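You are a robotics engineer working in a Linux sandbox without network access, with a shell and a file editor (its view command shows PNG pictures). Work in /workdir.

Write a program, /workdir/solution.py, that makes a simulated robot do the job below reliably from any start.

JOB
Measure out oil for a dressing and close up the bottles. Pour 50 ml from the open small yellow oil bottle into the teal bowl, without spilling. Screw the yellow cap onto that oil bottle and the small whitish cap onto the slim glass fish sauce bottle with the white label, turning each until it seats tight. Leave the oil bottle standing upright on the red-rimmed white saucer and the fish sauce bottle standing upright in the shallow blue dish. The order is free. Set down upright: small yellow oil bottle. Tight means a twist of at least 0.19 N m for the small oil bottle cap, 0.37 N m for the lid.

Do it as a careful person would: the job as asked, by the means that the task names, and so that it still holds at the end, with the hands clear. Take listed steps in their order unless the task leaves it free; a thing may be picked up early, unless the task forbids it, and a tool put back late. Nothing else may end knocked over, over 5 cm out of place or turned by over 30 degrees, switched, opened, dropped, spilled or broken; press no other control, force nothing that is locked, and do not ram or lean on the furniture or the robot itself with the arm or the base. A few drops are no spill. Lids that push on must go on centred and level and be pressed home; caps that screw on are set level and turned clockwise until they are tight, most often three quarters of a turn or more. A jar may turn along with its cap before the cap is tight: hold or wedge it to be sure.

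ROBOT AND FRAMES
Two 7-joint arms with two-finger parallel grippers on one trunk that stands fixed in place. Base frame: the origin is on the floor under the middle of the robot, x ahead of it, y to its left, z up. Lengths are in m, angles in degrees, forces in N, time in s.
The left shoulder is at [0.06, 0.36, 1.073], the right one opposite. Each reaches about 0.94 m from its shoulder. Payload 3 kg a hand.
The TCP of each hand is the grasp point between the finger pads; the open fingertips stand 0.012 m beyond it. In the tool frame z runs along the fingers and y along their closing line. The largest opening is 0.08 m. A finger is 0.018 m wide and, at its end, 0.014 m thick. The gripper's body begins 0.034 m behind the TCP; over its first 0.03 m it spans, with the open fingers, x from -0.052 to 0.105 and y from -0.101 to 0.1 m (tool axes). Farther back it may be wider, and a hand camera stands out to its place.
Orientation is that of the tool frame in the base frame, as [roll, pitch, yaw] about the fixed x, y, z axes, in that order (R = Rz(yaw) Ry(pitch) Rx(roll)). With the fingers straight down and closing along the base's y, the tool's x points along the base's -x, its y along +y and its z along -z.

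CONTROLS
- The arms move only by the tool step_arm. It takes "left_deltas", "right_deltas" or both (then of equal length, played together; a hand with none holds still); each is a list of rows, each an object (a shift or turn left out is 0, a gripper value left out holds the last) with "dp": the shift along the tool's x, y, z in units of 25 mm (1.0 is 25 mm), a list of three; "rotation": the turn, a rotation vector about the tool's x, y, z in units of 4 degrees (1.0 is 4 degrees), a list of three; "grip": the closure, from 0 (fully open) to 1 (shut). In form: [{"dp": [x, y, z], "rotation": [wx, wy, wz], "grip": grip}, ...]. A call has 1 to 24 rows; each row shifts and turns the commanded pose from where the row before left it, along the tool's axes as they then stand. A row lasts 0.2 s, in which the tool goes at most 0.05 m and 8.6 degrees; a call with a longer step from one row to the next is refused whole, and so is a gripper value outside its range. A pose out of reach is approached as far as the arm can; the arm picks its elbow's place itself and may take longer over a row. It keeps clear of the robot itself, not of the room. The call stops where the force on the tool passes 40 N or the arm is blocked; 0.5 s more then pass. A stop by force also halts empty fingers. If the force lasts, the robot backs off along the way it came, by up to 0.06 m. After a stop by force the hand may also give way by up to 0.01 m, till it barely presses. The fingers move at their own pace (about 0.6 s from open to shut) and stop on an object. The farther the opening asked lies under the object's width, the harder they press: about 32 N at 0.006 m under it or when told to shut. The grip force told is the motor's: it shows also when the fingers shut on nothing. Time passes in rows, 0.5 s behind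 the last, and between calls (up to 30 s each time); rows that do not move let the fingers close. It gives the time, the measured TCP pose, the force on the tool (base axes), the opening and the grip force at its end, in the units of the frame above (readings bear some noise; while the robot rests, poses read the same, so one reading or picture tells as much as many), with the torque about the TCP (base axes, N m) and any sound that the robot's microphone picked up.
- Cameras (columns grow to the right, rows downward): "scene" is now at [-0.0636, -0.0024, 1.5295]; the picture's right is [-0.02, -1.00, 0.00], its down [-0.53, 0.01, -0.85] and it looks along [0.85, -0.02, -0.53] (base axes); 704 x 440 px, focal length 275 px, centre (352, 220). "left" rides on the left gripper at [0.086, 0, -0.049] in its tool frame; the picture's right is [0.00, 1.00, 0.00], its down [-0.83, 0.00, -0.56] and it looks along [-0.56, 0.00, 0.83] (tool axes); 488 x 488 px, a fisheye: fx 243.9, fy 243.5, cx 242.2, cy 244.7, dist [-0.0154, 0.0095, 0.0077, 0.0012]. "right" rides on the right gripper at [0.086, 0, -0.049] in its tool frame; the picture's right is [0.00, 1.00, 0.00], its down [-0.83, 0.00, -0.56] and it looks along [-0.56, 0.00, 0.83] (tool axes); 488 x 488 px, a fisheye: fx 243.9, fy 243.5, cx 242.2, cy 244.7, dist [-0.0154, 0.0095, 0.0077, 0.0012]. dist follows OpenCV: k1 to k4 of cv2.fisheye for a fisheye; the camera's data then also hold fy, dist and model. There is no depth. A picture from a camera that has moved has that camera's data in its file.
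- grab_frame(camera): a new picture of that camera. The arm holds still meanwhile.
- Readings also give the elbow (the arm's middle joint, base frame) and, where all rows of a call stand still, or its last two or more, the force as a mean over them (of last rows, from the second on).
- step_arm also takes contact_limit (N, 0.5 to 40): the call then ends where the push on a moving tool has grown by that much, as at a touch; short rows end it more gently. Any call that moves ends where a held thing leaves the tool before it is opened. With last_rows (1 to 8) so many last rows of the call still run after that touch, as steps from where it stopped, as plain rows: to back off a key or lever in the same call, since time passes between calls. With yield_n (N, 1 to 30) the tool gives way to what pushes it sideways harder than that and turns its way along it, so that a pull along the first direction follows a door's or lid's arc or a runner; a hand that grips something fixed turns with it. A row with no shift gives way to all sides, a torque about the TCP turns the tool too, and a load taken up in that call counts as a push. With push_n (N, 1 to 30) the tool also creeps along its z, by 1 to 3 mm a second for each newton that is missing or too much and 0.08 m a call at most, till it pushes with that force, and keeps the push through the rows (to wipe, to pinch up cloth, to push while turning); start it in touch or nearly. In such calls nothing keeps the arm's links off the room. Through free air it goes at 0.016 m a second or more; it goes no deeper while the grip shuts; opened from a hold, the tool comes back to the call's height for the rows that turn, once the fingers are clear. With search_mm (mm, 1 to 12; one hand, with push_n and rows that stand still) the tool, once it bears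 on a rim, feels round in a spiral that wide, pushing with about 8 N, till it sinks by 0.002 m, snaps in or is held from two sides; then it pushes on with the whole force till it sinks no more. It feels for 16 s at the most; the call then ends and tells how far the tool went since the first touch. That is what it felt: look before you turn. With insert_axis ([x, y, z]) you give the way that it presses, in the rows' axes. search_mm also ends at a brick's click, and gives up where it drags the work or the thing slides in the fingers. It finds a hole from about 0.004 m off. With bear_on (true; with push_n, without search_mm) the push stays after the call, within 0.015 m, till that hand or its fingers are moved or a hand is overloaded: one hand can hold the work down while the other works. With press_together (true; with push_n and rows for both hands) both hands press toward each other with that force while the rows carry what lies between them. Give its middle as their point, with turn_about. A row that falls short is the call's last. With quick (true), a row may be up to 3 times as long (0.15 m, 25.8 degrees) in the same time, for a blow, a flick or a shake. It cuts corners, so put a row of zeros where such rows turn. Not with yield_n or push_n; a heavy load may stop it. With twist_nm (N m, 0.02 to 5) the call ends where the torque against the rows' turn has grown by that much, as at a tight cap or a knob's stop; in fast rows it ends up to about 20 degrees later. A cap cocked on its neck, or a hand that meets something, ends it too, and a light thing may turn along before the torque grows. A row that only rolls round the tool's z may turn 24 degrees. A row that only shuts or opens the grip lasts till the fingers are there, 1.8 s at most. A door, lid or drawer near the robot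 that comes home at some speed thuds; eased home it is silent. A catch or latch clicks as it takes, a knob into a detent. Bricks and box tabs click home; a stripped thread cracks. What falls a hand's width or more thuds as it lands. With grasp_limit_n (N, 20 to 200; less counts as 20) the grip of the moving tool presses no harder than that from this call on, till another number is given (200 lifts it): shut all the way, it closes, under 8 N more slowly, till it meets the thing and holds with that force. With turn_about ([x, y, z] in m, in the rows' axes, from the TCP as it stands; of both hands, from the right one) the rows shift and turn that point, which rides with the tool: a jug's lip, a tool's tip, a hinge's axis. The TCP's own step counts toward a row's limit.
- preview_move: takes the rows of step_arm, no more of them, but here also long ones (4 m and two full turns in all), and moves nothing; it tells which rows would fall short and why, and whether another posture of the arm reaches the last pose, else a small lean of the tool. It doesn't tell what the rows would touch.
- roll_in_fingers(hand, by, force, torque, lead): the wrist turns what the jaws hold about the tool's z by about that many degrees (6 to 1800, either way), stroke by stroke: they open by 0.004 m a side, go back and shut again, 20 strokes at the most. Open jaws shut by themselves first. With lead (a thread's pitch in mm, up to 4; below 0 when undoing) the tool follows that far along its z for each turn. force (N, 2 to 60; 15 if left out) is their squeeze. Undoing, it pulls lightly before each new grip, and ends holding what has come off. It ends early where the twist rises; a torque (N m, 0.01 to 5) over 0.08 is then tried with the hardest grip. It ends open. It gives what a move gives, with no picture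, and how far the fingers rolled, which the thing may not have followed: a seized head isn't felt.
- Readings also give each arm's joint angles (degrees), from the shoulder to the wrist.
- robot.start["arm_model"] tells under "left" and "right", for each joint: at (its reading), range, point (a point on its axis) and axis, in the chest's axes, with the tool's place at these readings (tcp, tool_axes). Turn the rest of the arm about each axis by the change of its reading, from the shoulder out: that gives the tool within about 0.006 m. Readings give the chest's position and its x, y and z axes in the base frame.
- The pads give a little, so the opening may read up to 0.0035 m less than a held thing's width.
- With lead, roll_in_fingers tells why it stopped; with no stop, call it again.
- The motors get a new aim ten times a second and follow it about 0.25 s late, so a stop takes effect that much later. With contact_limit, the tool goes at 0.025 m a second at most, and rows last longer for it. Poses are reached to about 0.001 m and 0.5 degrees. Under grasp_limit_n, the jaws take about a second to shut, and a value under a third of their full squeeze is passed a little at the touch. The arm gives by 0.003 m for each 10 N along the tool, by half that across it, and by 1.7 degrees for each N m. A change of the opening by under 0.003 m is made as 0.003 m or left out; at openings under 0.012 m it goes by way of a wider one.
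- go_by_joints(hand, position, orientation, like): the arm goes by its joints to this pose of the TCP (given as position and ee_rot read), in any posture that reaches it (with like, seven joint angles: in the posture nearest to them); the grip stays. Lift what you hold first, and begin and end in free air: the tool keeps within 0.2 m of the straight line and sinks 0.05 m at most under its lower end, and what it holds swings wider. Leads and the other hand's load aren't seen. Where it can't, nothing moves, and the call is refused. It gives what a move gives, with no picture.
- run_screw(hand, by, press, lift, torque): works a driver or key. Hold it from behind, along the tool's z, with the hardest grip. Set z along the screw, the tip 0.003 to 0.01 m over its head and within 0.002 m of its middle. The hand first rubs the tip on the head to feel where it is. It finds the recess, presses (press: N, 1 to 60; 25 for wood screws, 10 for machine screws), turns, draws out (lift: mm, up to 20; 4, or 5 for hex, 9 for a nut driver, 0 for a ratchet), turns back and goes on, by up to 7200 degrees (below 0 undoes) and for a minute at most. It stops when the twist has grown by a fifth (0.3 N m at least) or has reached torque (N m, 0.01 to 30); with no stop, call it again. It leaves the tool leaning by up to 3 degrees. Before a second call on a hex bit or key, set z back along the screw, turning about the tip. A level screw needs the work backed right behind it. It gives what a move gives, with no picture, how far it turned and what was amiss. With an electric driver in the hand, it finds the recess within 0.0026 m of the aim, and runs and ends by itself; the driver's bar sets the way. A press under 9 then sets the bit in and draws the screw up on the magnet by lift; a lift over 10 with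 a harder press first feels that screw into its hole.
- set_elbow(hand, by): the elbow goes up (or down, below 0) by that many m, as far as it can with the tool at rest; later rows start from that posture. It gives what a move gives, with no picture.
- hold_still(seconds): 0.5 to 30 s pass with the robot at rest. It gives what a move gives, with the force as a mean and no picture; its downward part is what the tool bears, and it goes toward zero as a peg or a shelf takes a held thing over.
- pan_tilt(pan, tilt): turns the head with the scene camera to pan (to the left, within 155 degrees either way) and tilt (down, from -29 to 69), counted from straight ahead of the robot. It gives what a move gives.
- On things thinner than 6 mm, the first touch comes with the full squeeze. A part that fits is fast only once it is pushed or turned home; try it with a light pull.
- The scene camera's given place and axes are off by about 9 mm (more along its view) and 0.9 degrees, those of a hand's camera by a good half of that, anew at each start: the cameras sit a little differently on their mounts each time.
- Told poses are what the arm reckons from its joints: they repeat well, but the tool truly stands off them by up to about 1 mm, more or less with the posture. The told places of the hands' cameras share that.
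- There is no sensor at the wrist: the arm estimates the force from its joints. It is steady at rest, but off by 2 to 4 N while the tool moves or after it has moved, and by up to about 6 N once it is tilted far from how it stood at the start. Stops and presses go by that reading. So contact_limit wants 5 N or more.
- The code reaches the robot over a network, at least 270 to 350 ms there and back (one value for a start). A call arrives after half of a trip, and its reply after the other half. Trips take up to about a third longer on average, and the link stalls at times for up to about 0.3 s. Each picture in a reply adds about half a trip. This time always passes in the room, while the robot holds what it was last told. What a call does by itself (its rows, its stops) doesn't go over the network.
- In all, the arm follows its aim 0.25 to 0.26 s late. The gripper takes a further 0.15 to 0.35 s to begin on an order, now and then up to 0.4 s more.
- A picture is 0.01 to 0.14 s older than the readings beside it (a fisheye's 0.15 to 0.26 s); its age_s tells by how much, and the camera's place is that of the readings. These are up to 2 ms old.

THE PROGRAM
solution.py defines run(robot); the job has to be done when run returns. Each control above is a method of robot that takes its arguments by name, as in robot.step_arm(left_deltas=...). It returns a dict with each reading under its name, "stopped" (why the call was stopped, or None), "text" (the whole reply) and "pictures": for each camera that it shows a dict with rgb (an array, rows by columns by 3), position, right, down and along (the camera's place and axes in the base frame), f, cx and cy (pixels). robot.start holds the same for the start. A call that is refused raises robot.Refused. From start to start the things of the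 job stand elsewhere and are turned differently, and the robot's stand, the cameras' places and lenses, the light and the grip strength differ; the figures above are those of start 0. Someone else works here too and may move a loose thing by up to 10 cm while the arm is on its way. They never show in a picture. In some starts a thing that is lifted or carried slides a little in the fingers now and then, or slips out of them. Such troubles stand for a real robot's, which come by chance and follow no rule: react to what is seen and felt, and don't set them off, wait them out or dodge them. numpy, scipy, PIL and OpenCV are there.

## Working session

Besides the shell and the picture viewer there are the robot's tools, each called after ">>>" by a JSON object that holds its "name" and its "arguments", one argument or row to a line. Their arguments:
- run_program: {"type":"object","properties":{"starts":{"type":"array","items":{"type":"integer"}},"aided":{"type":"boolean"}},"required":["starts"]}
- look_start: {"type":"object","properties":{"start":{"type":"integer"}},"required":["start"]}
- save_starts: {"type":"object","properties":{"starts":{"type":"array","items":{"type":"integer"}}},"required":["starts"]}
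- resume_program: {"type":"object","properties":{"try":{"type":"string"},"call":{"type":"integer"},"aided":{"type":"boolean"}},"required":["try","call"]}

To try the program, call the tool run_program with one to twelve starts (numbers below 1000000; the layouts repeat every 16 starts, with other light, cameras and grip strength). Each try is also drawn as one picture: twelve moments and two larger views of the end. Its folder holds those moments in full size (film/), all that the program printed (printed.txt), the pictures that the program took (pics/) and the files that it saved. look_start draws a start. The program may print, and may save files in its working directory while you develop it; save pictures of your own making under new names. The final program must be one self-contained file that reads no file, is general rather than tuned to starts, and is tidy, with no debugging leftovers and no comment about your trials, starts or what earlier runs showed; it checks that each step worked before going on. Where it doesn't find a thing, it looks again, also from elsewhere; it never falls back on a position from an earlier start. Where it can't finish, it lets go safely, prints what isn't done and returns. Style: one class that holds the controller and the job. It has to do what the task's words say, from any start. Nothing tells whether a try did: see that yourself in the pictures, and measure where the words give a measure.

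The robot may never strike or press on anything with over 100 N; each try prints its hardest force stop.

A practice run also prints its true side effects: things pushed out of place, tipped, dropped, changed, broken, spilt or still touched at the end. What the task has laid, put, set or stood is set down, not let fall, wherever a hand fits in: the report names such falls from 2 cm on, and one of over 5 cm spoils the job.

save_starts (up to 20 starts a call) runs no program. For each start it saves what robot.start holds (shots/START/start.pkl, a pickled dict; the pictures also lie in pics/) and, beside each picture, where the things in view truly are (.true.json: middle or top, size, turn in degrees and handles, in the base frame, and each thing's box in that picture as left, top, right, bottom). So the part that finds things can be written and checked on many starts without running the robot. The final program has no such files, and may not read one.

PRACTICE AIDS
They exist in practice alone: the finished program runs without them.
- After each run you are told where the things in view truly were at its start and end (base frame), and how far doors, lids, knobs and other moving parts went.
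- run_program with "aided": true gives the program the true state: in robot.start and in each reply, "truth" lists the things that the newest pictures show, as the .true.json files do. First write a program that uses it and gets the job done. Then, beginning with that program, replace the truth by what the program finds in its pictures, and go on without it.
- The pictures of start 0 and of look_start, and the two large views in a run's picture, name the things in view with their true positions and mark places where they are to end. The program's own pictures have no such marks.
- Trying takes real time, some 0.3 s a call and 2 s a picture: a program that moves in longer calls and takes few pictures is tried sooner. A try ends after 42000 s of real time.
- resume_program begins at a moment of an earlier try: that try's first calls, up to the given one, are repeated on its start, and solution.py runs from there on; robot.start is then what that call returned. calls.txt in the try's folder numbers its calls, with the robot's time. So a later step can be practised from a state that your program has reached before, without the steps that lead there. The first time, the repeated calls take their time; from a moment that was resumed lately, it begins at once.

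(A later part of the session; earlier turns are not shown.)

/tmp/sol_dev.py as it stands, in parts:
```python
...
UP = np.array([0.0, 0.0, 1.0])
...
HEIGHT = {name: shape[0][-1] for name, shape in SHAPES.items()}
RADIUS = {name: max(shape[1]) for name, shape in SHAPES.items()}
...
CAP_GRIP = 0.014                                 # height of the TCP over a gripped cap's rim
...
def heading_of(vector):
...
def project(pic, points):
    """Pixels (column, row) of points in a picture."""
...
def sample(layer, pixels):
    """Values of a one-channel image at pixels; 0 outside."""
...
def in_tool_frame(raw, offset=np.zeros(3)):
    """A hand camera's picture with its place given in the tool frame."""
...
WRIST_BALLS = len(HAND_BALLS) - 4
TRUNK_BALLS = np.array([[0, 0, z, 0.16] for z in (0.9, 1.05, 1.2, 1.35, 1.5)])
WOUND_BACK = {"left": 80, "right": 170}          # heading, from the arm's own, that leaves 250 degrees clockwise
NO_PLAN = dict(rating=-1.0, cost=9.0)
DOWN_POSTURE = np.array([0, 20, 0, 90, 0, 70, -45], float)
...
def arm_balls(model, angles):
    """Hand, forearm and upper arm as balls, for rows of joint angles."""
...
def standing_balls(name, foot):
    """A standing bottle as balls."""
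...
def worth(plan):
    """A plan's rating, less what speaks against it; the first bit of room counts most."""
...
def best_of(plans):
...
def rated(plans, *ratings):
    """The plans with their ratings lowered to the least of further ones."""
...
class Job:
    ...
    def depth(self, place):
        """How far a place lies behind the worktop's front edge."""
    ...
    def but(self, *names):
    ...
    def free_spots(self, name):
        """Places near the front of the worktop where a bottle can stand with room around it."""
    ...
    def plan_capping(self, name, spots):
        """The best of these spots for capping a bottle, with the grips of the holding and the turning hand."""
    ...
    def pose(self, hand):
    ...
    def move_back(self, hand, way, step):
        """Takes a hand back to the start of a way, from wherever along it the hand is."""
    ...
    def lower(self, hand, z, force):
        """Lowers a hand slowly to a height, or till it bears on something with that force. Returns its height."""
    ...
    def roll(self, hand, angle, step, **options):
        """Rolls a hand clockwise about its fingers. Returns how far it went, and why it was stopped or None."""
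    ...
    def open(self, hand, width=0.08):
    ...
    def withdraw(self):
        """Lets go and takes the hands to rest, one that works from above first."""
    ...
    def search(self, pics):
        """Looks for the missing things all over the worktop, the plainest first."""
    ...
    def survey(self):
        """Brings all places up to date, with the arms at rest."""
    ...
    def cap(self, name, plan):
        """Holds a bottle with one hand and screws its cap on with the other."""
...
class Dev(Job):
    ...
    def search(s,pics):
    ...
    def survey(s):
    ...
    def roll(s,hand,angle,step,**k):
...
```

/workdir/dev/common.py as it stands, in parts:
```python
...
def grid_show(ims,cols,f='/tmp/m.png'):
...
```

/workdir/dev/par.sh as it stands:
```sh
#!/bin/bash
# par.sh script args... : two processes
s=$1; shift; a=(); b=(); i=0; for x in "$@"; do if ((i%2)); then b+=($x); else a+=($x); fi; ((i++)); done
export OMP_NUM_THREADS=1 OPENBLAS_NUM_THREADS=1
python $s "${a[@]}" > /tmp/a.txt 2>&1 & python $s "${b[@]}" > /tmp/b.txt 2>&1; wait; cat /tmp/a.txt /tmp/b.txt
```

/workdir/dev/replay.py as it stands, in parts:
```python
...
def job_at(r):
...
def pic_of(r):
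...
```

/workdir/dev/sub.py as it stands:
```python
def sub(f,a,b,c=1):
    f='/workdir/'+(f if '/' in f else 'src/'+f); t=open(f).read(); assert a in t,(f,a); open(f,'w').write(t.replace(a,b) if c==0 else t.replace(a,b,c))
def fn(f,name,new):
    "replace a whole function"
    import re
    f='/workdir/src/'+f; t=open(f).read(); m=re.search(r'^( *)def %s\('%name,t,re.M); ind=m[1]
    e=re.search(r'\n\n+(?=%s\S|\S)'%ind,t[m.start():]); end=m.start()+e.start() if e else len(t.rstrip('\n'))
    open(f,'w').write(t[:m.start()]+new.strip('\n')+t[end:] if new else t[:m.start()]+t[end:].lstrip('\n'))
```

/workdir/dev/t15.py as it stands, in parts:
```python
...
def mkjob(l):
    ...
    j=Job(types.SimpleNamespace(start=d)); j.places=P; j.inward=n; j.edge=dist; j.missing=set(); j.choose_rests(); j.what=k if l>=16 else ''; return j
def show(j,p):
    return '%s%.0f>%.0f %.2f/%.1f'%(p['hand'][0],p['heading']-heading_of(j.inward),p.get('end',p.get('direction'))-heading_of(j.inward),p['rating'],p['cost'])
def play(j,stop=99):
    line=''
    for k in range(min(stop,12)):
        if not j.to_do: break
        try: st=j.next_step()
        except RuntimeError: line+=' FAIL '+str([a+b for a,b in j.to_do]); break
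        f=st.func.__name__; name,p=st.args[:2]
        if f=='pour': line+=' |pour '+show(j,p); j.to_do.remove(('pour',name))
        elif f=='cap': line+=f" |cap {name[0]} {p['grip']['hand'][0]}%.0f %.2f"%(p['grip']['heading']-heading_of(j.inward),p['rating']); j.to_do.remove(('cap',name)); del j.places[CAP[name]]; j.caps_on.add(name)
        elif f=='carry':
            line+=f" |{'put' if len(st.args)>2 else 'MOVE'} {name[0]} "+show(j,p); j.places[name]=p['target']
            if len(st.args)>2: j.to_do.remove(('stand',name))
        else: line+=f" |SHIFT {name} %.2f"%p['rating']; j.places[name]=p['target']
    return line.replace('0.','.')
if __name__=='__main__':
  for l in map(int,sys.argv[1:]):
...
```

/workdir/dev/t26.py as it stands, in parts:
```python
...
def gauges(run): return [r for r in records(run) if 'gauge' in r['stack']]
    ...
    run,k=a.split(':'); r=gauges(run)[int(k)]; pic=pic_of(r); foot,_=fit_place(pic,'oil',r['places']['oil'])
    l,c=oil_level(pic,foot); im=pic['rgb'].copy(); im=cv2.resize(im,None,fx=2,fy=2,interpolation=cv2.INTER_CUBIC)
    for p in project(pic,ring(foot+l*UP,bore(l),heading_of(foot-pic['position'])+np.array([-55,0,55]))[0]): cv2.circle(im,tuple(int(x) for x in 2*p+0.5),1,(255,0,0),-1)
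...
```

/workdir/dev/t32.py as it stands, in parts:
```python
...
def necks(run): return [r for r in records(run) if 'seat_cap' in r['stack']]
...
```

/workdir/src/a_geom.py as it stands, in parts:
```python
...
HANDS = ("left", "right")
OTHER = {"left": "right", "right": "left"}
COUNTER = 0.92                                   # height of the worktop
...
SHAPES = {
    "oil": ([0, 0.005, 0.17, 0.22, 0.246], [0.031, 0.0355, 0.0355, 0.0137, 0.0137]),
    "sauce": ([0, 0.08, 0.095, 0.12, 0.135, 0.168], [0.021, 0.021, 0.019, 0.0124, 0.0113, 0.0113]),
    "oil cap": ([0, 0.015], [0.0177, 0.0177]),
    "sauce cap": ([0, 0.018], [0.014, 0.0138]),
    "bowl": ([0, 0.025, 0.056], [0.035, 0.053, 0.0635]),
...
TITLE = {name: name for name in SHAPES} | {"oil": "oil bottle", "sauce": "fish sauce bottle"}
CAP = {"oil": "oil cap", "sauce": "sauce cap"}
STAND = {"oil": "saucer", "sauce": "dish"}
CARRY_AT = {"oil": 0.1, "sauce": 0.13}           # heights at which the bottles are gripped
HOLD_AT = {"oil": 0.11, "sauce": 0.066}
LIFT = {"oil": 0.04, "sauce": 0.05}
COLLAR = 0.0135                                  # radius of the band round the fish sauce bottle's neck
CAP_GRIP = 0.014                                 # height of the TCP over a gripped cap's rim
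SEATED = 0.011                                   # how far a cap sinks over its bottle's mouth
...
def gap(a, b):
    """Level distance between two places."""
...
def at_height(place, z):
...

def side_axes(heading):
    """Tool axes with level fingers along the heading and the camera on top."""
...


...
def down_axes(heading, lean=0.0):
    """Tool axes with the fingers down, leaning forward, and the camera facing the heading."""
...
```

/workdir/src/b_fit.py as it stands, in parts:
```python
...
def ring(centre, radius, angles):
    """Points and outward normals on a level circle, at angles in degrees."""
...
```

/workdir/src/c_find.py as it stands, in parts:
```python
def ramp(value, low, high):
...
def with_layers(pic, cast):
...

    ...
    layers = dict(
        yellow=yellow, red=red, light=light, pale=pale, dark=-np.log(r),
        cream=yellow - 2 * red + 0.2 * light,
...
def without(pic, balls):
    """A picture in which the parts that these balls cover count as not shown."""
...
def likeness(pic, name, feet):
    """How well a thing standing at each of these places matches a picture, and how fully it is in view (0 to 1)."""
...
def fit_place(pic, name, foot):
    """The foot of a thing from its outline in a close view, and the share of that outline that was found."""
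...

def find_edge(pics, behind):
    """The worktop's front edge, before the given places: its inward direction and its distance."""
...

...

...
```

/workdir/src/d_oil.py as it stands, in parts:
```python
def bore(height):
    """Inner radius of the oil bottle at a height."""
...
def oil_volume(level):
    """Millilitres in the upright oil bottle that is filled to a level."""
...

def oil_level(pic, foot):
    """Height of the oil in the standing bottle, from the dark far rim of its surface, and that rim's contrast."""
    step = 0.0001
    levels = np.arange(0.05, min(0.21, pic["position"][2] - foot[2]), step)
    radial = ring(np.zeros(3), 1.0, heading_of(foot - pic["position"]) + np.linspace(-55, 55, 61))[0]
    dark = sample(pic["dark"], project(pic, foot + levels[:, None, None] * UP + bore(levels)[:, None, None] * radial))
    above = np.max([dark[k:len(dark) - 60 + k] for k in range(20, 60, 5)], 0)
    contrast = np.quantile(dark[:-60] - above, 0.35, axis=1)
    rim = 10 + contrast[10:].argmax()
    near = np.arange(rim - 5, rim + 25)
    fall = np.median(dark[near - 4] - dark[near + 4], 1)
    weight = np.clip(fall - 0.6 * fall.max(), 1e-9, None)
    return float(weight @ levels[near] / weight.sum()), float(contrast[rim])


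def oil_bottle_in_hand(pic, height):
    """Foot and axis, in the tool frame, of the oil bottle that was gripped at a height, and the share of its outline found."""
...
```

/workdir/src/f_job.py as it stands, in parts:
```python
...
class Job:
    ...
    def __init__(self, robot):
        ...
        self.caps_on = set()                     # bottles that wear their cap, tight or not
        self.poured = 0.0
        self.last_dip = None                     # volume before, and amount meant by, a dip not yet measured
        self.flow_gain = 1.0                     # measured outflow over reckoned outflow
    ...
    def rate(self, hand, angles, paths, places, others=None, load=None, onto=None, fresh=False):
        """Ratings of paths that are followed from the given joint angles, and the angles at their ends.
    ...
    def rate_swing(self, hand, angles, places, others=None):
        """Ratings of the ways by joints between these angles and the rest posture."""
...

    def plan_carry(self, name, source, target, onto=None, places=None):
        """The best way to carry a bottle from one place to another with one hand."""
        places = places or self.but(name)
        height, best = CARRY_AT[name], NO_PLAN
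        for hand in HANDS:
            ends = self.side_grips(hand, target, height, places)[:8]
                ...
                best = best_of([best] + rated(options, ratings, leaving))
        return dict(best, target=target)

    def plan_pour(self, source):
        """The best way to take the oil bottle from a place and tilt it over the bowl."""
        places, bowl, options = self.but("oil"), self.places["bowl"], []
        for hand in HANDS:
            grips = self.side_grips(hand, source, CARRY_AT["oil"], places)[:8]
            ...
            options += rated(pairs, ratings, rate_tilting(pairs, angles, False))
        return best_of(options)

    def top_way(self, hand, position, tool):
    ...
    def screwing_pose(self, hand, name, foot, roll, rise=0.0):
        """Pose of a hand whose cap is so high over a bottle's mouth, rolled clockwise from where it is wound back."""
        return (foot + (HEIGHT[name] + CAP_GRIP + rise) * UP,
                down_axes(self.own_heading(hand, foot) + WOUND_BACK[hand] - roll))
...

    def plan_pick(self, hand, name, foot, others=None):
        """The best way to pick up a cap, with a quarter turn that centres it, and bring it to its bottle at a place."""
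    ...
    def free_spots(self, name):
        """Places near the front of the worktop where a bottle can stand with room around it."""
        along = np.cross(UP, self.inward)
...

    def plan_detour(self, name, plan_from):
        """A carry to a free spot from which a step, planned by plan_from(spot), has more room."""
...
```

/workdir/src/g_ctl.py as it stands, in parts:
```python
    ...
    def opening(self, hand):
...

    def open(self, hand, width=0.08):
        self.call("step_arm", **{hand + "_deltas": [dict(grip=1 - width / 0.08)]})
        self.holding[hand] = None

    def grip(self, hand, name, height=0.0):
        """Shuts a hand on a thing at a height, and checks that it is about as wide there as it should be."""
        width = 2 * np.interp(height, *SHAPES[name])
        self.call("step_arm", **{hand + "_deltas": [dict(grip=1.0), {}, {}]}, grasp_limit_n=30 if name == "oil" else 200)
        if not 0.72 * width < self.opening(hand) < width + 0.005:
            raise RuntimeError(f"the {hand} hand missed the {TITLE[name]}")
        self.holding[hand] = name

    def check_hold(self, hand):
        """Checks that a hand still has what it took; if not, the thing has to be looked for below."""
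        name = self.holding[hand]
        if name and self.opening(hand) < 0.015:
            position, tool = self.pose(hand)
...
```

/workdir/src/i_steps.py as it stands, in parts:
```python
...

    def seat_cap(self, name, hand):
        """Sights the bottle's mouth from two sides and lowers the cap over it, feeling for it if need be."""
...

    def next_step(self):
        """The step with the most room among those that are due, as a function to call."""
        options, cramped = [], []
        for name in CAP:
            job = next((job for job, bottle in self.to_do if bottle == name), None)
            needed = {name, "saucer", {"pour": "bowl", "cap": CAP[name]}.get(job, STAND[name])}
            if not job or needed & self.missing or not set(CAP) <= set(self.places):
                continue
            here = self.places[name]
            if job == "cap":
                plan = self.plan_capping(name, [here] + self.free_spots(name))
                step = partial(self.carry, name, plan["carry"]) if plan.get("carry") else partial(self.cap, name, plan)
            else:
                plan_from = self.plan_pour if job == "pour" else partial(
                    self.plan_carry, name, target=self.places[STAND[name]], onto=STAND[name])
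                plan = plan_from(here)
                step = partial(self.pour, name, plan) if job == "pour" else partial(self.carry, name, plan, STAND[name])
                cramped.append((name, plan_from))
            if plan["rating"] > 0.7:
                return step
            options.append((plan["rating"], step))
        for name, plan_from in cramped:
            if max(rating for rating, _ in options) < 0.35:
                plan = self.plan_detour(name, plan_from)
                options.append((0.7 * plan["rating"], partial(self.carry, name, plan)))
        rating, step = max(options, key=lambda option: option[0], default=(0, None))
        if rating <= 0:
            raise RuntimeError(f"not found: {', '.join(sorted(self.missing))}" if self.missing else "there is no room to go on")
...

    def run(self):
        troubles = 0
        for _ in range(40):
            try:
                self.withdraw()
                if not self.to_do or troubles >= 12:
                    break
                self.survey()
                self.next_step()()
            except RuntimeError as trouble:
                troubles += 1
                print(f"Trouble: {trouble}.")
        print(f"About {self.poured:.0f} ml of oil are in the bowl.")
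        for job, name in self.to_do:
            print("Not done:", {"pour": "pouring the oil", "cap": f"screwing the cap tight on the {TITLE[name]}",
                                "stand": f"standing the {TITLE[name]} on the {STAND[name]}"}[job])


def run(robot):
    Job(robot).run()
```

View /tmp/m.png

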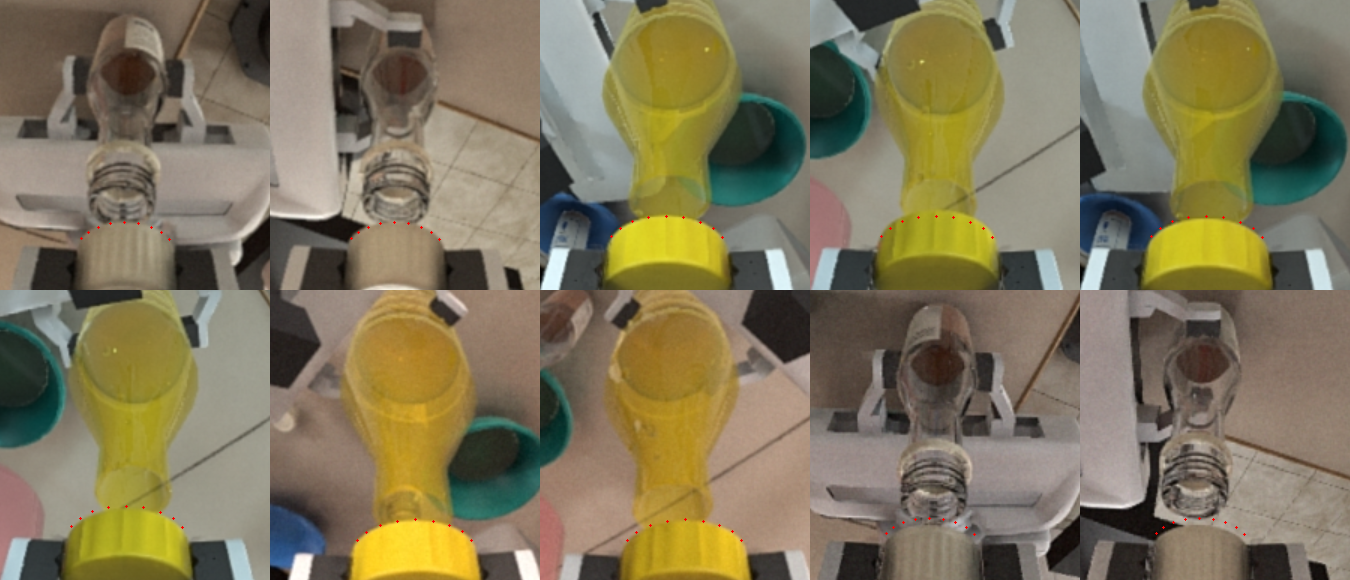

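```bash
cd /workdir/dev; python - <<'E'
from sub import *
sub('c_find.py','''def find_edge(''','''def cap_slide(pic, cap):
    """How far a cap has slid down in the fingers, from a picture that is placed in the tool frame."""
    around = np.arange(-60, 61, 6)
    points = np.vstack([ring(CAP_GRIP * UP, RADIUS[cap], around)[0],
                        ring((CAP_GRIP - HEIGHT[cap]) * UP, RADIUS[cap] - 0.001, 180 + around)[0]])
    slides = np.arange(-0.003, 0.011, 0.0002)
    pixels = project(pic, points + slides[:, None, None] * UP)
    light, yellow = (sample(pic[layer], pixels + [0, 1.3]) - sample(pic[layer], pixels - [0, 1.3]) for layer in ("dark", "yellow"))
    return float(slides[np.tanh(np.hypot(light, 2 * yellow) / 0.2).mean(1).argmax()])


def find_edge(''')
sub('c_find.py','dark=-np.log(r),','dark=-0.3 * np.log(r) - 0.7 * np.log(g),')
fn('d_oil.py','oil_level','''
def oil_level(pic, foot):
    """Height of the oil in the standing bottle, from the dark far rim of its surface, and that rim's contrast."""
    levels = np.arange(0.05, min(0.21, pic["position"][2] - foot[2]), 0.0001)
    radial = ring(np.zeros(3), 1.0, heading_of(foot - pic["position"]) + np.linspace(-70, 70, 61))[0]
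    wall = foot + levels[:, None, None] * UP + bore(levels)[:, None, None] * radial
    dark = cv2.blur(sample(pic["dark"], project(pic, wall)), (5, 1))
    over_above = dark - np.max([np.roll(dark, -k, 0) for k in range(20, 60, 5)], 0)
    over_below = dark - np.roll(dark, 25, 0)
    contrast = np.quantile(over_above + np.minimum(over_above, over_below), 0.33, axis=1)
    rim = 25 + contrast[25:-60].argmax()
    near = np.arange(rim - 5, rim + 25)
    fall = np.median(dark[near - 4] - dark[near + 4], 1)
    weight = np.clip(fall - 0.6 * fall.max(), 1e-9, None)
    return float(weight @ levels[near] / weight.sum()), float(contrast[rim])
''')
E
cat > x.py <<'E'
from t32 import *
from t26 import gauges
for s in (0,1,2,3,4,6,7,8,9,12,14):
    out=[]
    for r in necks('013_start%d'%s):
        h=r['camera']; cap=r['holding'][h]; p,R=job_at(r).pose(h); t=(R.T@(r['T'][cap]['centre']-p))[2]-CAP_GRIP+HEIGHT[cap]/2
        out.append('%s%.1f(%.0f)'%(cap[0],1000*cap_slide(in_tool_frame(pic_of(r),r['offsets'][h]),cap),1000*t))
    V=[]
    for r in gauges('013_start%d'%s):
        pic=pic_of(r); f,sh=fit_place(pic,'oil',r['places']['oil']); l,c=oil_level(pic,f); V.append((oil_volume(l),c,sh))
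    print(s,*out,'|',*['%.1f/%.2f/%.2f'%(V[0][0]-v,c,sh) for v,c,sh in V])
E
python x.py
```

```text
0 o-1.2(-0) o-1.4(0) s1.0(-0) s0.0(0) | 0.0/0.21/0.92 33.5/0.11/0.94 47.4/0.19/0.95
1 s1.0(1) s0.8(1) | 0.0/0.19/0.89 21.9/0.21/0.92 47.3/0.19/0.89 56.0/0.18/0.81
2 s0.4(-0) s-1.4(-0) o-0.8(0) o-1.0(-0) | 0.0/0.13/0.84 35.9/0.18/0.86 51.9/0.17/0.87
3 o-1.8(-1) o-2.2(-1) s0.0(-2) s-0.4(-0) | 0.0/0.17/0.67 34.1/0.16/0.68 53.3/0.10/0.67
4 s1.4(2) s0.8(1) o0.6(2) o2.6(4) o-0.8(0) o-0.8(0) | 0.0/0.20/0.85 43.1/0.18/0.91 50.7/0.19/0.88
6 s0.2(-0) s-0.6(0) o-0.8(1) o-1.0(-0) | 0.0/0.22/0.67 37.3/0.10/0.66 46.4/0.16/0.64 50.5/0.18/0.60
7 o0.6(1) o0.4(1) s1.0(1) s0.4(1) | 0.0/0.20/0.53 33.5/0.20/0.52 32.4/0.23/0.70 47.5/0.18/0.69 49.2/0.18/0.70
8 o-1.2(-0) o-1.4(0) s0.8(1) s-0.2(0) | 0.0/0.20/0.82 29.3/0.16/0.84 47.0/0.15/0.84 51.2/0.14/0.83
9 s1.2(0) s1.2(-0) o0.0(0) o-0.2(0) | 0.0/0.18/0.66 35.9/0.16/0.58 48.0/0.15/0.66
12 o0.0(0) o-0.2(1) s-1.4(-1) s-2.4(-1) | 0.0/0.19/0.88 30.8/0.14/0.89 47.6/0.09/0.87 49.9/0.07/0.90
14 o-0.8(0) o-1.0(-0) s-0.2(0) s-0.6(0) | 0.0/0.15/0.75 54.6/0.11/0.72
```

```bash
cd /workdir; cat > dev/tz.py <<'E'
import sys,re
for run in sys.argv[1:]:
    prev=None; out=[]
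    for l in open(f'/workdir/runs/{run}/log.txt'):
        m=re.search(r'Tz (\S+) (\S+) g (\S+) (\S+)',l)
        if m:
            v=[float(x) for x in m.groups()]
            if 'twist_nm' in l: out.append('%s%s%.2f/%.2f'%(('o%.0fN ' if v[2]>.03 else 's%.0fN ')%v[3] if not out or (v[2]>.03)!=last else '','!' if 'STOP' in l else '',v[0]-prev[0],v[1]-prev[1])); last=v[2]>.03
            prev=v
    print(run[9:],' '.join(out).replace('0.','.'))
E
python dev/tz.py 013_start{0,1,2,3,4,6,7,8,9,12,14}
```

```text
0 o32N !.09/.12 -.14/-.25 !-.08/.08 !-.37/.30 s32N -.15/.01 !-.44/.56 !-.19/.38
1 s42N .08/-.04 !-.22/.28 !-.26/.27
2 s30N -.17/-.10 !-.21/.23 !-.39/.23 o30N -.09/-.05 !-.07/.18 !-.19/-.02
3 o37N .13/-.12 !-.21/.42 !.01/.01 s37N .00/.03 !-.52/.45 !-.51/.43
4 s34N .10/-.09 !.13/-.05 !-.16/.21 o35N .06/.13 !-.14/.20 !-.17/.12
6 s39N .00/-.08 !-.19/.33 !-.24/.20 o39N -.11/-.17 !-.24/.20 !-.06/.01
7 o39N -.03/-.06 !-.01/.05 !-.16/.44 s39N -.11/-.27 !-.27/.50 !-.23/.17
8 o39N .15/-.09 !-.16/.28 !-.02/.33 s39N .06/-.10 !-.33/.19 !-.40/.30
9 s34N .07/.04 !-.23/.42 !-.16/.22 o33N -.07/-.13 !-.14/.23 !-.05/.37
12 o43N .10/.08 !-.26/.10 !-.27/.23 s43N .00/-.11 !-.37/.62 !-.39/.18
14 o33N -.13/.03 !-.20/.31 !-.14/.20 s33N .01/-.05 !-.36/.43 !-.34/.18
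```

```bash
cd /workdir/dev; python - <<'E'
from sub import *
fn('g_ctl.py','open','''
    def open(self, hand, width=0.08):
        """Opens a hand; off a bottle in stages, so that no pad drags it along."""
        stages = self.opening(hand) + np.array([0.004, 0.009, 0.016, 0.028] if self.holding[hand] in CAP else [])
        self.call("step_arm", **{hand + "_deltas": [dict(grip=1 - float(w) / 0.08) for w in (*stages[stages < width], width)]})
        self.holding[hand] = None
''')
fn('g_ctl.py','grip','''
    def grip(self, hand, name, height=0.0):
        """Shuts a hand on a thing at a height, and checks that it is about as wide there as it should be."""
        width = 2 * np.interp(height, *SHAPES[name])
        closure = 1 - (width - SQUEEZE) / 0.08 if name == "oil" else 1.0
        self.call("step_arm", **{hand + "_deltas": [dict(grip=float(closure)), {}, {}]}, grasp_limit_n=GRIP_FORCE[name])
        if not 0.72 * width < self.opening(hand) < width + 0.005 or self.state[hand + "_finger_force"] < 5:
            raise RuntimeError(f"the {hand} hand missed the {TITLE[name]}")
        self.holding[hand] = name
''')
sub('g_ctl.py','if name and self.opening(hand) < 0.015:','if name and (self.opening(hand) < 0.015 or self.state[hand + "_finger_force"] < 3):')
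sub('a_geom.py','''COLLAR = ''','''GRIP_FORCE = {"oil": 20, "sauce": 32, "oil cap": 36, "sauce cap": 200}
SQUEEZE = 0.006                                  # the thin oil bottle is never pressed in by more
COLLAR = ''')
fn('h_look.py','match','''
    def past_bottles(self, pic, name):
        """A picture in which the bottles that may hide a thing count as not shown."""
        balls = [standing_balls(other, place) + [0, 0, 0, 0.004] for other, place in self.but(name, *self.missing).items()
                 if other in CAP and (name not in self.places or gap(place, pic["position"]) < gap(self.places[name], pic["position"]) + 0.15)]
        return without(pic, np.reshape(balls, (-1, 4)))

    def match(self, name, pics, feet):
        """For each picture and each of these places: how well a thing there matches, and how much that view counts."""
        scores, in_view = np.stack([likeness(self.past_bottles(pic, name), name, feet) for pic in pics], 1)
        for other, place in self.but(name, STAND.get(name), *self.missing, *self.holding.values()).items():
            if STAND.get(other) != name:
                scores *= np.linalg.norm((feet - place)[:, :2], axis=1) > RADIUS[name] + RADIUS[other] - 0.02
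        nearness = 1 / (0.05 + cdist([pic["position"] for pic in pics], feet, "sqeuclidean"))
        return scores * ramp(in_view, 0, 0.05), nearness * np.maximum(in_view, 0.05)
''')
E
cat > x.py <<'E'
from t15 import *
ims=[]
for l in map(int,sys.argv[1:]):
    j=mkjob(l); im=np.full((520,600,3),255,np.uint8); S=400
    px=lambda p:(int(350-p[1]*S),int(480-p[0]*S)); al=np.cross(UP,j.inward)
    for d in (0,.32): cv2.line(im,px((j.edge+d)*j.inward-al),px((j.edge+d)*j.inward+al),(0,0,0))
    for k,p in j.places.items(): cv2.circle(im,px(p),int(RADIUS[k]*S),(200,0,0)); cv2.putText(im,k,px(p),0,.4,(0,0,200))
    for h in HANDS: cv2.circle(im,px(j.arms[h]['point'][1]),8,(0,0,0)); cv2.circle(im,px(j.arms[h]['point'][1]),int(.75*S),(0,160,0))
    cv2.circle(im,px([0,0]),int(.16*S),(0,0,0)); ims.append(im)
    print(l,{k:p[:2].round(3).tolist() for k,p in j.places.items()},j.inward,j.edge)
grid_show(ims,3)
E
python x.py 10 11 13
```

```text
10 {'oil': [0.581, 0.652], 'oil cap': [0.455, 0.61], 'bowl': [0.721, 0.509], 'saucer': [0.497, 0.948], 'sauce': [0.568, 0.352], 'sauce cap': [0.637, 0.332], 'dish': [0.759, 0.218]} [0.7757 0.6311 0.    ] 0.6367511359093887
11 {'oil': [0.49, 0.625], 'oil cap': [0.385, 0.564], 'bowl': [0.655, 0.391], 'saucer': [0.49, 0.842], 'sauce': [0.509, 0.324], 'sauce cap': [0.563, 0.283], 'dish': [0.798, 0.268]} [0.7635 0.6458 0.    ] 0.5454499871326137
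13 {'oil': [0.785, 0.052], 'oil cap': [0.691, 0.132], 'bowl': [0.69, -0.082], 'saucer': [0.671, 0.412], 'sauce': [0.586, -0.214], 'sauce cap': [0.634, -0.196], 'dish': [0.763, -0.315]} [ 0.9988 -0.0497  0.    ] 0.5761739884793278
```

View /tmp/m.png

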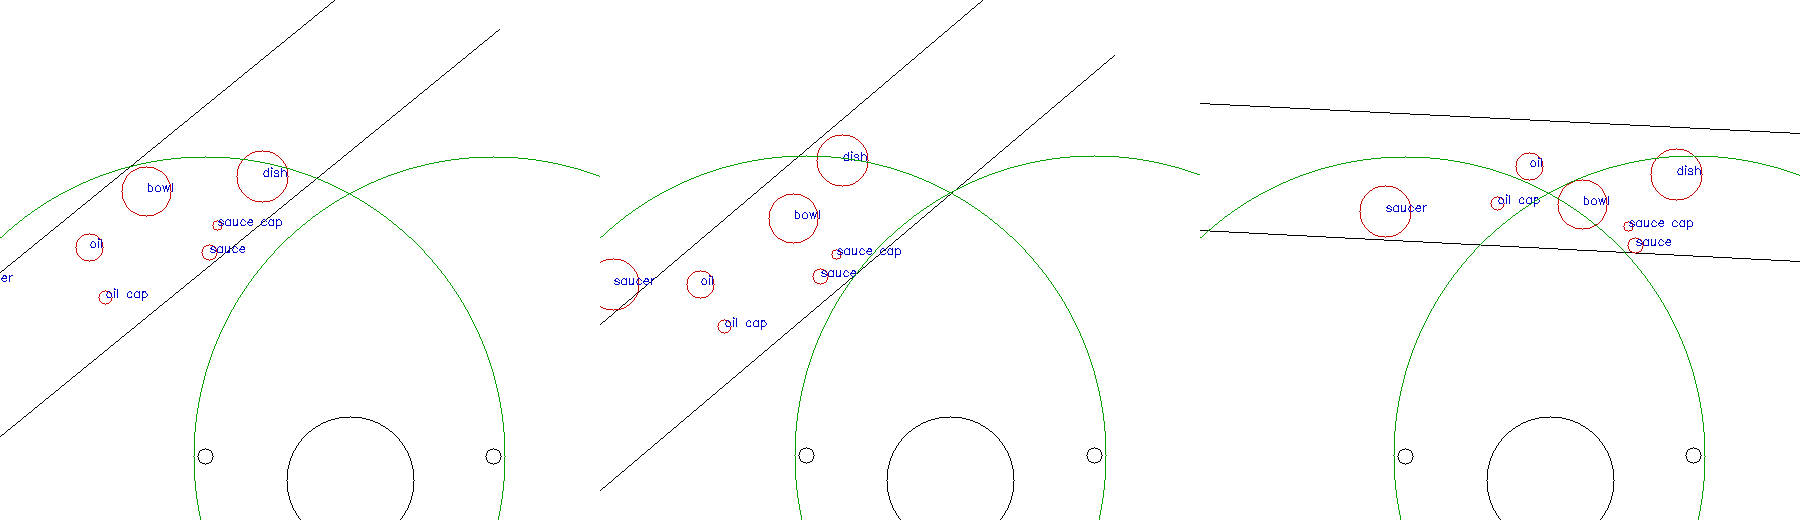

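```bash
cd /workdir/dev; cat > t33.py <<'E'
from t15 import *
for l in map(int,sys.argv[1:]):
  for name in CAP:
    j=mkjob(l); o='oil' if name=='sauce' else 'sauce'; al=np.cross(UP,j.inward); u0=j.places['oil cap']@al
    for k in (o,'oil cap','sauce cap'): del j.places[k]
    j.caps_on.add(name); res=[]
    for s in j.free_spots(name):
        if j.depth(s)>.12: continue
        j.places[name]=s; p=j.plan_capping(name,[s])
        if p['rating']>0: res.append('%.0f,%.0f:%s%.0f %.1f'%(100*j.depth(s),100*(s@al-u0),p['grip']['hand'][0],p['grip']['heading']-heading_of(j.inward),p['rating']))
    print(l,name,' | '.join(res))
E
./par.sh t33.py 10 11 13
```

```text
10 oil 6,-37:r50 1.1 | 6,-34:r50 1.1 | 6,-31:r50 1.1 | 6,-28:r50 1.0 | 6,-25:r50 0.8 | 6,-22:r50 0.6 | 6,-19:r50 0.4 | 9,-37:r40 1.1 | 9,-34:r40 1.0 | 9,-31:r40 0.8 | 9,-28:r40 0.4
10 sauce 5,-37:r-10 0.4 | 5,-34:r30 0.4 | 5,-31:r40 0.6 | 5,-28:r40 0.7 | 5,-25:r50 0.8 | 5,-22:r60 0.9 | 5,-19:r60 0.5 | 5,-16:r50 0.0 | 8,-37:r-10 0.4 | 8,-34:r30 0.2 | 8,-31:r30 0.6 | 8,-28:r40 0.7 | 8,-25:r40 0.5 | 11,-37:r30 0.2
13 oil 6,-46:l-70 0.8 | 6,-43:l-70 0.8 | 6,-40:l-70 0.8 | 6,-37:l-70 0.7 | 6,-34:l-60 0.7 | 6,-10:r10 1.1 | 6,-7:r10 0.9 | 6,-4:r20 0.8 | 6,-1:r20 0.9 | 6,2:r70 0.8 | 6,5:r70 0.9 | 6,8:r70 1.1 | 6,11:r70 1.1 | 6,14:r70 1.1 | 9,-37:l-60 0.6 | 9,-34:l-20 0.7 | 9,-7:r10 1.1 | 9,-4:r10 0.9 | 9,-1:r20 0.9 | 9,2:r20 0.9 | 9,5:r70 0.8 | 9,8:r70 1.1 | 9,11:r70 1.1 | 9,14:r70 1.1
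13 sauce 5,-46:l-60 0.1 | 5,-43:l-30 0.2 | 5,-40:l-30 0.3 | 5,-37:l-30 0.3 | 5,-34:l-20 0.3 | 5,-31:l-20 0.3 | 5,-10:l-70 1.1 | 5,-7:l-70 1.1 | 5,-4:l-60 1.1 | 5,-1:l-50 0.9 | 5,2:r20 0.6 | 5,5:r30 0.4 | 5,8:r70 0.9 | 5,11:r70 1.0 | 5,14:r70 0.9 | 5,17:r80 0.9 | 8,-46:l-30 0.2 | 8,-43:l-30 0.4 | 8,-40:l-30 0.4 | 8,-37:l-20 0.3 | 8,-34:l-10 0.2 | 8,-10:l-60 1.1 | 8,-7:l-60 1.1 | 8,-4:r10 0.8 | 8,-1:r20 0.9 | 8,2:r20 0.8 | 8,5:r20 0.6 | 8,8:r20 0.5 | 8,11:r70 1.1 | 8,14:r70 1.1 | 8,17:r70 1.0 | 11,-37:l-10 0.2 | 11,-34:l0 0.1 | 11,-10:l-60 1.1 | 11,-7:l-60 0.7 | 11,-4:r0 0.7 | 11,-1:r10 0.9 | 11,2:r20 1.0 | 11,5:r20 0.9 | 11,8:r20 0.7 | 11,11:r20 0.6 | 11,14:r30 0.8 | 11,17:r70 1.0
11 oil 6,-51:r50 1.1 | 6,-48:r50 1.1 | 6,-45:r50 1.1 | 6,-42:r50 1.1 | 6,-39:r50 1.1 | 6,-36:r50 1.1 | 6,-33:r70 1.1 | 6,-30:r70 1.1 | 6,-27:r70 1.1 | 6,-24:r70 1.1 | 6,-21:r80 1.0 | 6,-18:r80 0.9 | 6,-15:r80 0.7 | 6,-12:r80 0.4 | 6,-9:r80 0.2 | 9,-51:r50 1.1 | 9,-48:r50 1.1 | 9,-45:r50 1.1 | 9,-42:r50 1.1 | 9,-39:r50 1.1 | 9,-36:r70 1.1 | 9,-24:r60 0.9 | 9,-21:r70 0.8 | 9,-18:r70 0.7 | 9,-15:r70 0.5 | 9,-12:r70 0.2
11 sauce 5,-51:r50 1.1 | 5,-48:r50 1.1 | 5,-45:r50 1.1 | 5,-42:r50 1.1 | 5,-39:r50 1.1 | 5,-36:r50 1.1 | 5,-33:r70 1.1 | 5,-30:r70 1.1 | 5,-27:r60 1.1 | 5,-24:r60 0.9 | 5,-21:r70 0.7 | 5,-18:r70 0.6 | 5,-15:r80 0.6 | 5,-12:r80 0.4 | 5,-9:r80 0.2 | 8,-51:r50 1.1 | 8,-48:r50 1.1 | 8,-45:r50 1.1 | 8,-42:r50 1.1 | 8,-39:r50 1.1 | 8,-36:r60 1.1 | 8,-33:r50 1.1 | 8,-30:r50 1.0 | 8,-27:r50 0.9 | 8,-24:r50 0.6 | 8,-21:r50 0.3 | 8,-18:r60 0.3 | 8,-15:r70 0.3 | 8,-12:r70 0.2 | 8,-9:r70 0.0 | 11,-51:r50 1.1 | 11,-48:r30 1.1 | 11,-45:r30 1.1 | 11,-42:r40 1.1 | 11,-39:r40 1.1 | 11,-36:r40 1.1 | 11,-24:r40 0.2 | 11,-21:r40 0.1 | 11,-12:r60 0.0
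```

```bash
cd /workdir/dev; cp -r ../src /tmp/src_v1; python - <<'E'
from sub import *
F='f_job.py'
sub(F,'''    def plan_carry(self, name, source, target, onto=None, places=None):
        """The best way to carry a bottle from one place to another with one hand."""
        places = places or self.but(name)
        height, best = CARRY_AT[name], NO_PLAN
''','''    def plan_carry(self, name, target, onto=None):
        """The best way to carry a bottle to a place with one hand."""
        source, places, height, best = self.places[name], self.but(name), CARRY_AT[name], NO_PLAN
''')
sub(F,'return dict(best, target=target)','return dict(best, step=self.carry, name=name, target=target, onto=onto)')
sub(F,'''    def plan_pour(self, source):
        """The best way to take the oil bottle from a place and tilt it over the bowl."""
        places, bowl, options = self.but("oil"), self.places["bowl"], []
''','''    def plan_pour(self):
        """The best way to take the oil bottle and tilt it over the bowl."""
        source, places, bowl, options = self.places["oil"], self.but("oil"), self.places["bowl"], []
''')
sub(F,'''        return best_of(options)
''','''        return dict(best_of(options), step=self.pour, name="oil")
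''')
fn(F,'cap_way','''
    def cap_way(self, hand, cap, heading, target):
        """The way of a cap, from where a hand with this heading has gripped it to over a place."""
        end = self.own_heading(hand, target) + WOUND_BACK[hand] - 90
        up = self.top_way(hand, self.places[cap] + CAP_GRIP * UP, down_axes(heading))
        down = self.top_way(hand, target + CAP_GRIP * UP, down_axes(end))[::-1]
        return up + [(up[-1][0] + share * (down[0][0] - up[-1][0]), down_axes(heading + share * (end - heading)))
                     for share in (0.33, 0.67)] + down
''')
fn(F,'plan_pick','''
    def plan_pick(self, hand, cap, target, places, others=None):
        """The best way to pick up a cap, with a quarter turn that centres it, and take it to a spot or to over a bottle."""
        source = self.places[cap]
        headings = self.own_heading(hand, source) + np.arange(-105, 196, 15)
        paths = [[(source + CAP_GRIP * UP, down_axes(heading - roll)) for roll in (0, 30, 60, 90)] for heading in headings]
        ways_down = [self.top_way(hand, *path[0])[::-1] for path in paths]
        on_top, angles = self.rate(hand, DOWN_POSTURE, [way[:1] for way in ways_down], places, others, fresh=True)
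        ways_on = [self.cap_way(hand, cap, heading - 90, target) for heading in headings]
        paths = [down[1:] + path + (on[:-2] if target[2] > COUNTER else on + [(target + CAP_GRIP * UP, on[-1][1])])
                 for down, path, on in zip(ways_down, paths, ways_on)]
        options = [dict(rating=9.0, heading=heading, cost=(headings[-1] - heading) / 1500) for heading in headings]
        return best_of(rated(options, on_top, self.rate_swing(hand, angles, places, others),
                             self.rate(hand, angles, paths, places, others)[0]))
''')
fn(F,'plan_capping','''
    def plan_capping(self, name):
        """The best grips for holding a bottle and screwing its cap on, or the carry to a spot that suits both arms better."""
        here, places, best, options = self.places[name], self.but(name), NO_PLAN, []
        spots = [here] + self.free_spots(name)
        for hand in HANDS:
            paths = [self.top_way(hand, *self.screwing_pose(hand, name, spot, 90, -SEATED))[::-1]
                     + [self.screwing_pose(hand, name, spot, roll, -SEATED) for roll in (45, 0, 60, 120, 180, 240)] for spot in spots]
            ratings, angles = self.rate(hand, DOWN_POSTURE, paths, places, TRUNK_BALLS, fresh=True)
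            options += [dict(rating=rating, hand=hand, spot=spot, arm=arm_balls(self.arms[hand], a[None])[0, WRIST_BALLS:],
                             cost=0.0 if spot is here else 0.3 + gap(spot, here) / 2)
                        for rating, spot, a in zip(ratings, spots, angles)]
        for option in sorted(options, key=lambda o: o["cost"] - min(o["rating"], 1)):
            hand, holder, spot = option["hand"], OTHER[option["hand"]], option["spot"]

            def still_best(plan):
                option["rating"] = min(option["rating"], plan["rating"], 1.1)
                return option["rating"] > 0 and worth(option) > worth(best) + 0.05

            def pick_past(others):
                if CAP[name] not in places:
                    return dict(rating=9.0, cost=0.0)
                return self.plan_pick(hand, CAP[name], seat(name, spot), self.but(CAP[name]) | {name: spot}, others)

            grips = self.side_grips(holder, spot, HOLD_AT[name], places, option["arm"])[:5] if still_best(option) else []
            if not grips or not still_best(grips[0]) or not still_best(pick_past(TRUNK_BALLS)):
                continue
            picks = [pick_past(arm_balls(self.arms[holder], grip["angles"][None])[0]) for grip in grips]
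            pick = best_of([dict(pick, grip=grip, rating=min(pick["rating"], grip["rating"])) for pick, grip in zip(picks, grips)])
            if not still_best(pick):
                continue
            plan = dict(pick, step=self.cap, name=name, hand=hand) if spot is here else self.plan_carry(name, spot)
            if still_best(plan):
                best = dict(plan, rating=option["rating"], cost=option["cost"])
        return best
''')
fn(F,'plan_detour','''
    def plan_move(self, thing, spot):
        """The best way to take a bottle or a cap to a free spot."""
        if thing in CAP:
            return self.plan_carry(thing, spot)
        picks = [dict(self.plan_pick(hand, thing, spot, self.but(thing)), hand=hand) for hand in HANDS]
        return dict(best_of(picks), step=self.shift_cap, name=thing, target=spot)

    def supposing(self, thing, spot, planner):
        """The rating that a planner would come to if a thing stood at a spot, or were gone (None)."""
        places, self.places = self.places, self.but(thing) | ({} if spot is None else {thing: spot})
        rating = planner()["rating"]
        self.places = places
        return rating

    def roomy_spots(self, thing):
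        """A few free spots, well apart, that are farthest from the other things."""
        spots = []
        for spot in sorted(self.free_spots(thing), key=lambda spot: gap(spot, self.places[thing]) / 5
                           - min(0.14, *(gap(spot, place) - RADIUS[other] for other, place in self.but(thing).items()))):
            if all(gap(spot, other) > 0.07 for other in spots + [self.places[thing]]):
                spots.append(spot)
        return spots[:8]

    def plan_clearing(self, planner, name, floor, further=True):
        """A move of a bottle or a cap after which a planner rates its step with the named thing over floor.

        With further, it may also be a move that only makes way for such a move.
        """
        best = dict(NO_PLAN, rating=floor)
        loose = [cap for cap in CAP.values() if cap in self.places] + [bottle for job, bottle in self.to_do if job == "stand"]
        for thing in sorted(set(loose) - self.missing, key=lambda thing: (not thing.startswith(name), thing)):
            at_most = 0.7 if thing == name else min(0.7, self.supposing(thing, None, planner) - 0.1)
            for spot in self.roomy_spots(thing) if (thing, planner.func) != (name, self.plan_capping) else []:
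                onward = self.supposing(thing, spot, planner) if best["rating"] < at_most else 0
                if onward > best["rating"] + 0.05:
                    mover = partial(self.plan_move, thing, spot)
                    move = mover()
                    if further and move["rating"] < 0.35:
                        move = self.plan_clearing(mover, thing, max(move["rating"] + 0.2, 0), False) or move
                    best = max(best, dict(move, rating=min(move["rating"], onward)), key=lambda plan: plan["rating"])
        return best if "step" in best else None
''')
sub(F,'where a bottle can stand with','where a thing can stand with')
sub(F,'''        return (foot + (HEIGHT[name] + CAP_GRIP + rise) * UP,''','''        return (foot + (HEIGHT[name] + CAP_GRIP + rise) * UP,''')
sub(F,'''        self.poured = 0.0
''','''        self.tries = Counter()                   # how many steps were spent on each part of the job
        self.poured, self.dips = 0.0, 0
''')
sub('a_geom.py','''def side_axes(''','''def seat(name, foot):
    """Where the rim of a cap lies that is set on its bottle."""
    return foot + (HEIGHT[name] - SEATED) * UP


def side_axes(''')
S='i_steps.py'
fn(S,'next_step','''
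    def next_step(self):
        """The plan with the most room among the steps that are due, or one that makes room for them."""
        planners = {}
        for name in CAP:
            part = next((part for part in self.to_do if part[1] == name), None)
            if part and self.tries[part] < 9 and set(CAP) <= set(self.places):
                needed, planner = {"pour": ("bowl", partial(self.plan_pour)),
                                   "cap": (CAP[name], partial(self.plan_capping, name)),
                                   "stand": (STAND[name], partial(self.plan_carry, name, self.places.get(STAND[name]), STAND[name]))}[part[0]]
                if not {name, needed, "saucer"} & self.missing:
                    planners[part] = planner
        best = dict(rating=0.0)
        for part, planner in planners.items():
            if best["rating"] < 0.7:
                best = max(best, dict(planner(), part=part), key=lambda plan: plan["rating"])
        if best["rating"] < 0.35:
            floor = 1.5 * best["rating"]
            for part, planner in planners.items():
                plan = floor < 0.6 and self.tries[part] < 5 and self.plan_clearing(planner, part[1], floor)
                if plan:
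                    best, floor = dict(plan, part=part), plan["rating"]
        if "step" not in best:
            raise RuntimeError(f"not found: {', '.join(sorted(self.missing))}" if self.missing else "no way to go on")
        self.tries[best["part"]] += 1
        return best
''')
fn(S,'run','''
    def run(self):
        idle = 0
        while idle < 3:
            idle += 1
            try:
                self.withdraw()
                if not self.to_do:
                    break
                self.survey()
                plan = self.next_step()
                idle = 0
                plan["step"](plan["name"], plan)
            except RuntimeError as trouble:
                print(f"Trouble: {trouble}.")
        print(f"About {self.poured:.0f} ml of oil are in the bowl.")
        for job, name in self.to_do:
            print("Not done:", {"pour": "pouring the oil", "cap": f"screwing the cap tight on the {TITLE[name]}",
                                "stand": f"standing the {TITLE[name]} on the {STAND[name]}"}[job])
''')
sub(S,'''    def seat_cap(''','''    def shift_cap(self, cap, plan):
        """Takes a cap out of the way, to a free spot."""
        hand = plan["hand"]
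        self.pick_cap(cap, hand, plan["heading"])
        way = self.cap_way(hand, cap, plan["heading"] - 90, plan["target"])
        try:
            self.move(hand, way, 0.03)
        except RuntimeError:
            if self.holding[hand]:
                self.move_back(hand, way, 0.03)
            raise
        finally:
            self.lay_down(cap, hand)

    def lay_down(self, cap, hand):
        """Lowers a cap that is still held onto the worktop."""
        if self.holding[hand]:
            self.lower(hand, COUNTER + CAP_GRIP - 0.002, 6)
            self.places[cap] = at_height(self.pose(hand)[0], COUNTER)
            self.ways_out[hand] = self.top_way(hand, *self.pose(hand))

    def seat_cap(''')
E
python - <<'E'
t=open('/workdir/dev/t15.py').read()
a=t.index('def show'); b=t.index("if __name__")
t=t[:a]+'''def play(j,stop=99):
    line=''
    for k in range(min(stop,14)):
        if not j.to_do: break
        try: p=j.next_step()
        except RuntimeError: line+=' FAIL '+str([a+b for a,b in j.to_do]); break
        f=p['step'].__name__; name=p['name']; n=''.join(w[0] for w in name.split()); r=' %s %.2f'%(p['hand'][0],p['rating'])
        if f=='pour': line+='|pour'+r; j.to_do.remove(('pour',name))
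        elif f=='cap': line+=f"|cap {n}"+r; j.to_do.remove(('cap',name)); del j.places[CAP[name]]; j.caps_on.add(name)
        else:
            line+=f"|{'put' if p.get('onto') else 'MV'} {n}"+r; j.places[name]=p['target']
            if p.get('onto'): j.to_do.remove(('stand',name))
    return line.replace('0.','.')
'''+t[b:]
open('/workdir/dev/t15.py','w').write(t)
E
time ./par.sh t15.py 10 11 13
```

```text
10 |pour l .61|MV s l .79|MV o l .79|cap o l .79 FAIL ['standoil', 'capsauce', 'standsauce'] 26s
13 |pour l 1.23|MV o l 1.06|MV oc l .73|MV o l .73|cap o l .73|put o l 1.10|MV s l .03|cap s r .03|put s r 1.26 101s
11 |pour l .45|MV o l .45|cap o l .75|MV s l .45|MV o r .45|MV sc l .45|MV s l .55|cap s l .55|MV s l .99|MV s l .81|MV o l 1.11|put s l 1.11 FAIL ['standoil'] 109s
real	2m8.381s
user	3m57.111s
sys	0m0.544s
```

```bash
cd /workdir/dev; cat > x.py <<'E'
from t15 import *
for l in map(int,sys.argv[1:]):
    j=mkjob(l); al=np.cross(UP,j.inward); u0=j.places['oil cap']@al; H=heading_of(j.inward)
    c=lambda p:'%.0f,%.0f'%(100*j.depth(p),100*(p@al-u0))
    print({k:c(p) for k,p in j.places.items()})
    print(play(j,{10:4,11:3,13:6}[l]),{k:c(p) for k,p in j.places.items()})
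    if l==13: pickle.dump((j.places,j.to_do),open('/tmp/13.pkl','wb')); continue
    for k in ('oil','saucer'): print(k,['%.0f%s %.1f'%(g['heading']-H,'+-'[int(g['angles'][4]<0)],g['rating']) for g in j.side_grips('left',j.places[k],.1,j.but('oil'))])
    pl=partial(j.plan_carry,'oil',j.places['saucer'],'saucer')
    print([(c(s),round(float(j.plan_move('oil',s)['rating']),2),round(float(j.supposing('oil',s,pl)),2)) for s in j.roomy_spots('oil')])
E
./par.sh x.py 10 11 13
```

```text
{'oil': '23,-5', 'oil cap': '10,0', 'bowl': '24,-25', 'saucer': '35,24', 'sauce': '3,-27', 'sauce cap': '7,-33', 'dish': '9,-50'}
|pour l .61|MV s l .79|MV o l .79|cap o l .79 {'oil': '6,-25', 'bowl': '24,-25', 'saucer': '35,24', 'sauce': '5,14', 'sauce cap': '7,-33', 'dish': '9,-50'}
oil ['50- 1.5', '40- 1.5', '30- 1.3', '60- 1.3', '20- 1.2', '70- 1.2', '10- 1.0', '80- 0.7', '0- 0.6', '-70+ 0.6', '-10- 0.3', '-60+ 0.2', '-100+ 0.2', '-80+ 0.1', '-20- 0.0', '-50+ 0.0']
saucer ['-30+ 0.1']
[('6,-16', 1.53, -1.0), ('6,-7', 1.48, -1.0), ('15,-7', 1.23, -1.0), ('15,2', 1.29, -1.0), ('15,-37', 1.18, -1.0), ('6,2', 1.43, -1.0), ('18,11', 0.99, -1.0), ('15,-16', 1.2, -1.0)]
{'oil': '21,-8', 'oil cap': '11,0', 'bowl': '12,-21', 'saucer': '7,28', 'sauce': '2,-35', 'sauce cap': '7,-33', 'dish': '20,-44'}
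|pour l 1.23|MV o l 1.06|MV oc l .73|MV o l .73|cap o l .73|put o l 1.10 {'oil': '7,28', 'bowl': '12,-21', 'saucer': '7,28', 'sauce': '2,-35', 'sauce cap': '7,-33', 'dish': '20,-44'}
{'oil': '23,-2', 'oil cap': '11,0', 'bowl': '21,-31', 'saucer': '37,14', 'sauce': '5,-26', 'sauce cap': '7,-33', 'dish': '24,-49'}
|pour l .45|MV o l .45|cap o l .75 {'oil': '12,-42', 'bowl': '21,-31', 'saucer': '37,14', 'sauce': '5,-26', 'sauce cap': '7,-33', 'dish': '24,-49'}
oil ['0- 1.2', '10- 1.2', '-10- 0.8', '20- 0.7', '-20- 0.4', '30- 0.1']
saucer []
[('6,-48', 1.6, -1.0), ('12,-12', -1.0, -1.0), ('6,-6', 0.3, -1.0), ('18,-6', 0.11, -1.0), ('12,-0', 0.64, -1.0), ('18,6', 0.65, -1.0), ('6,6', 0.56, -1.0), ('12,12', 0.37, -1.0)]
```

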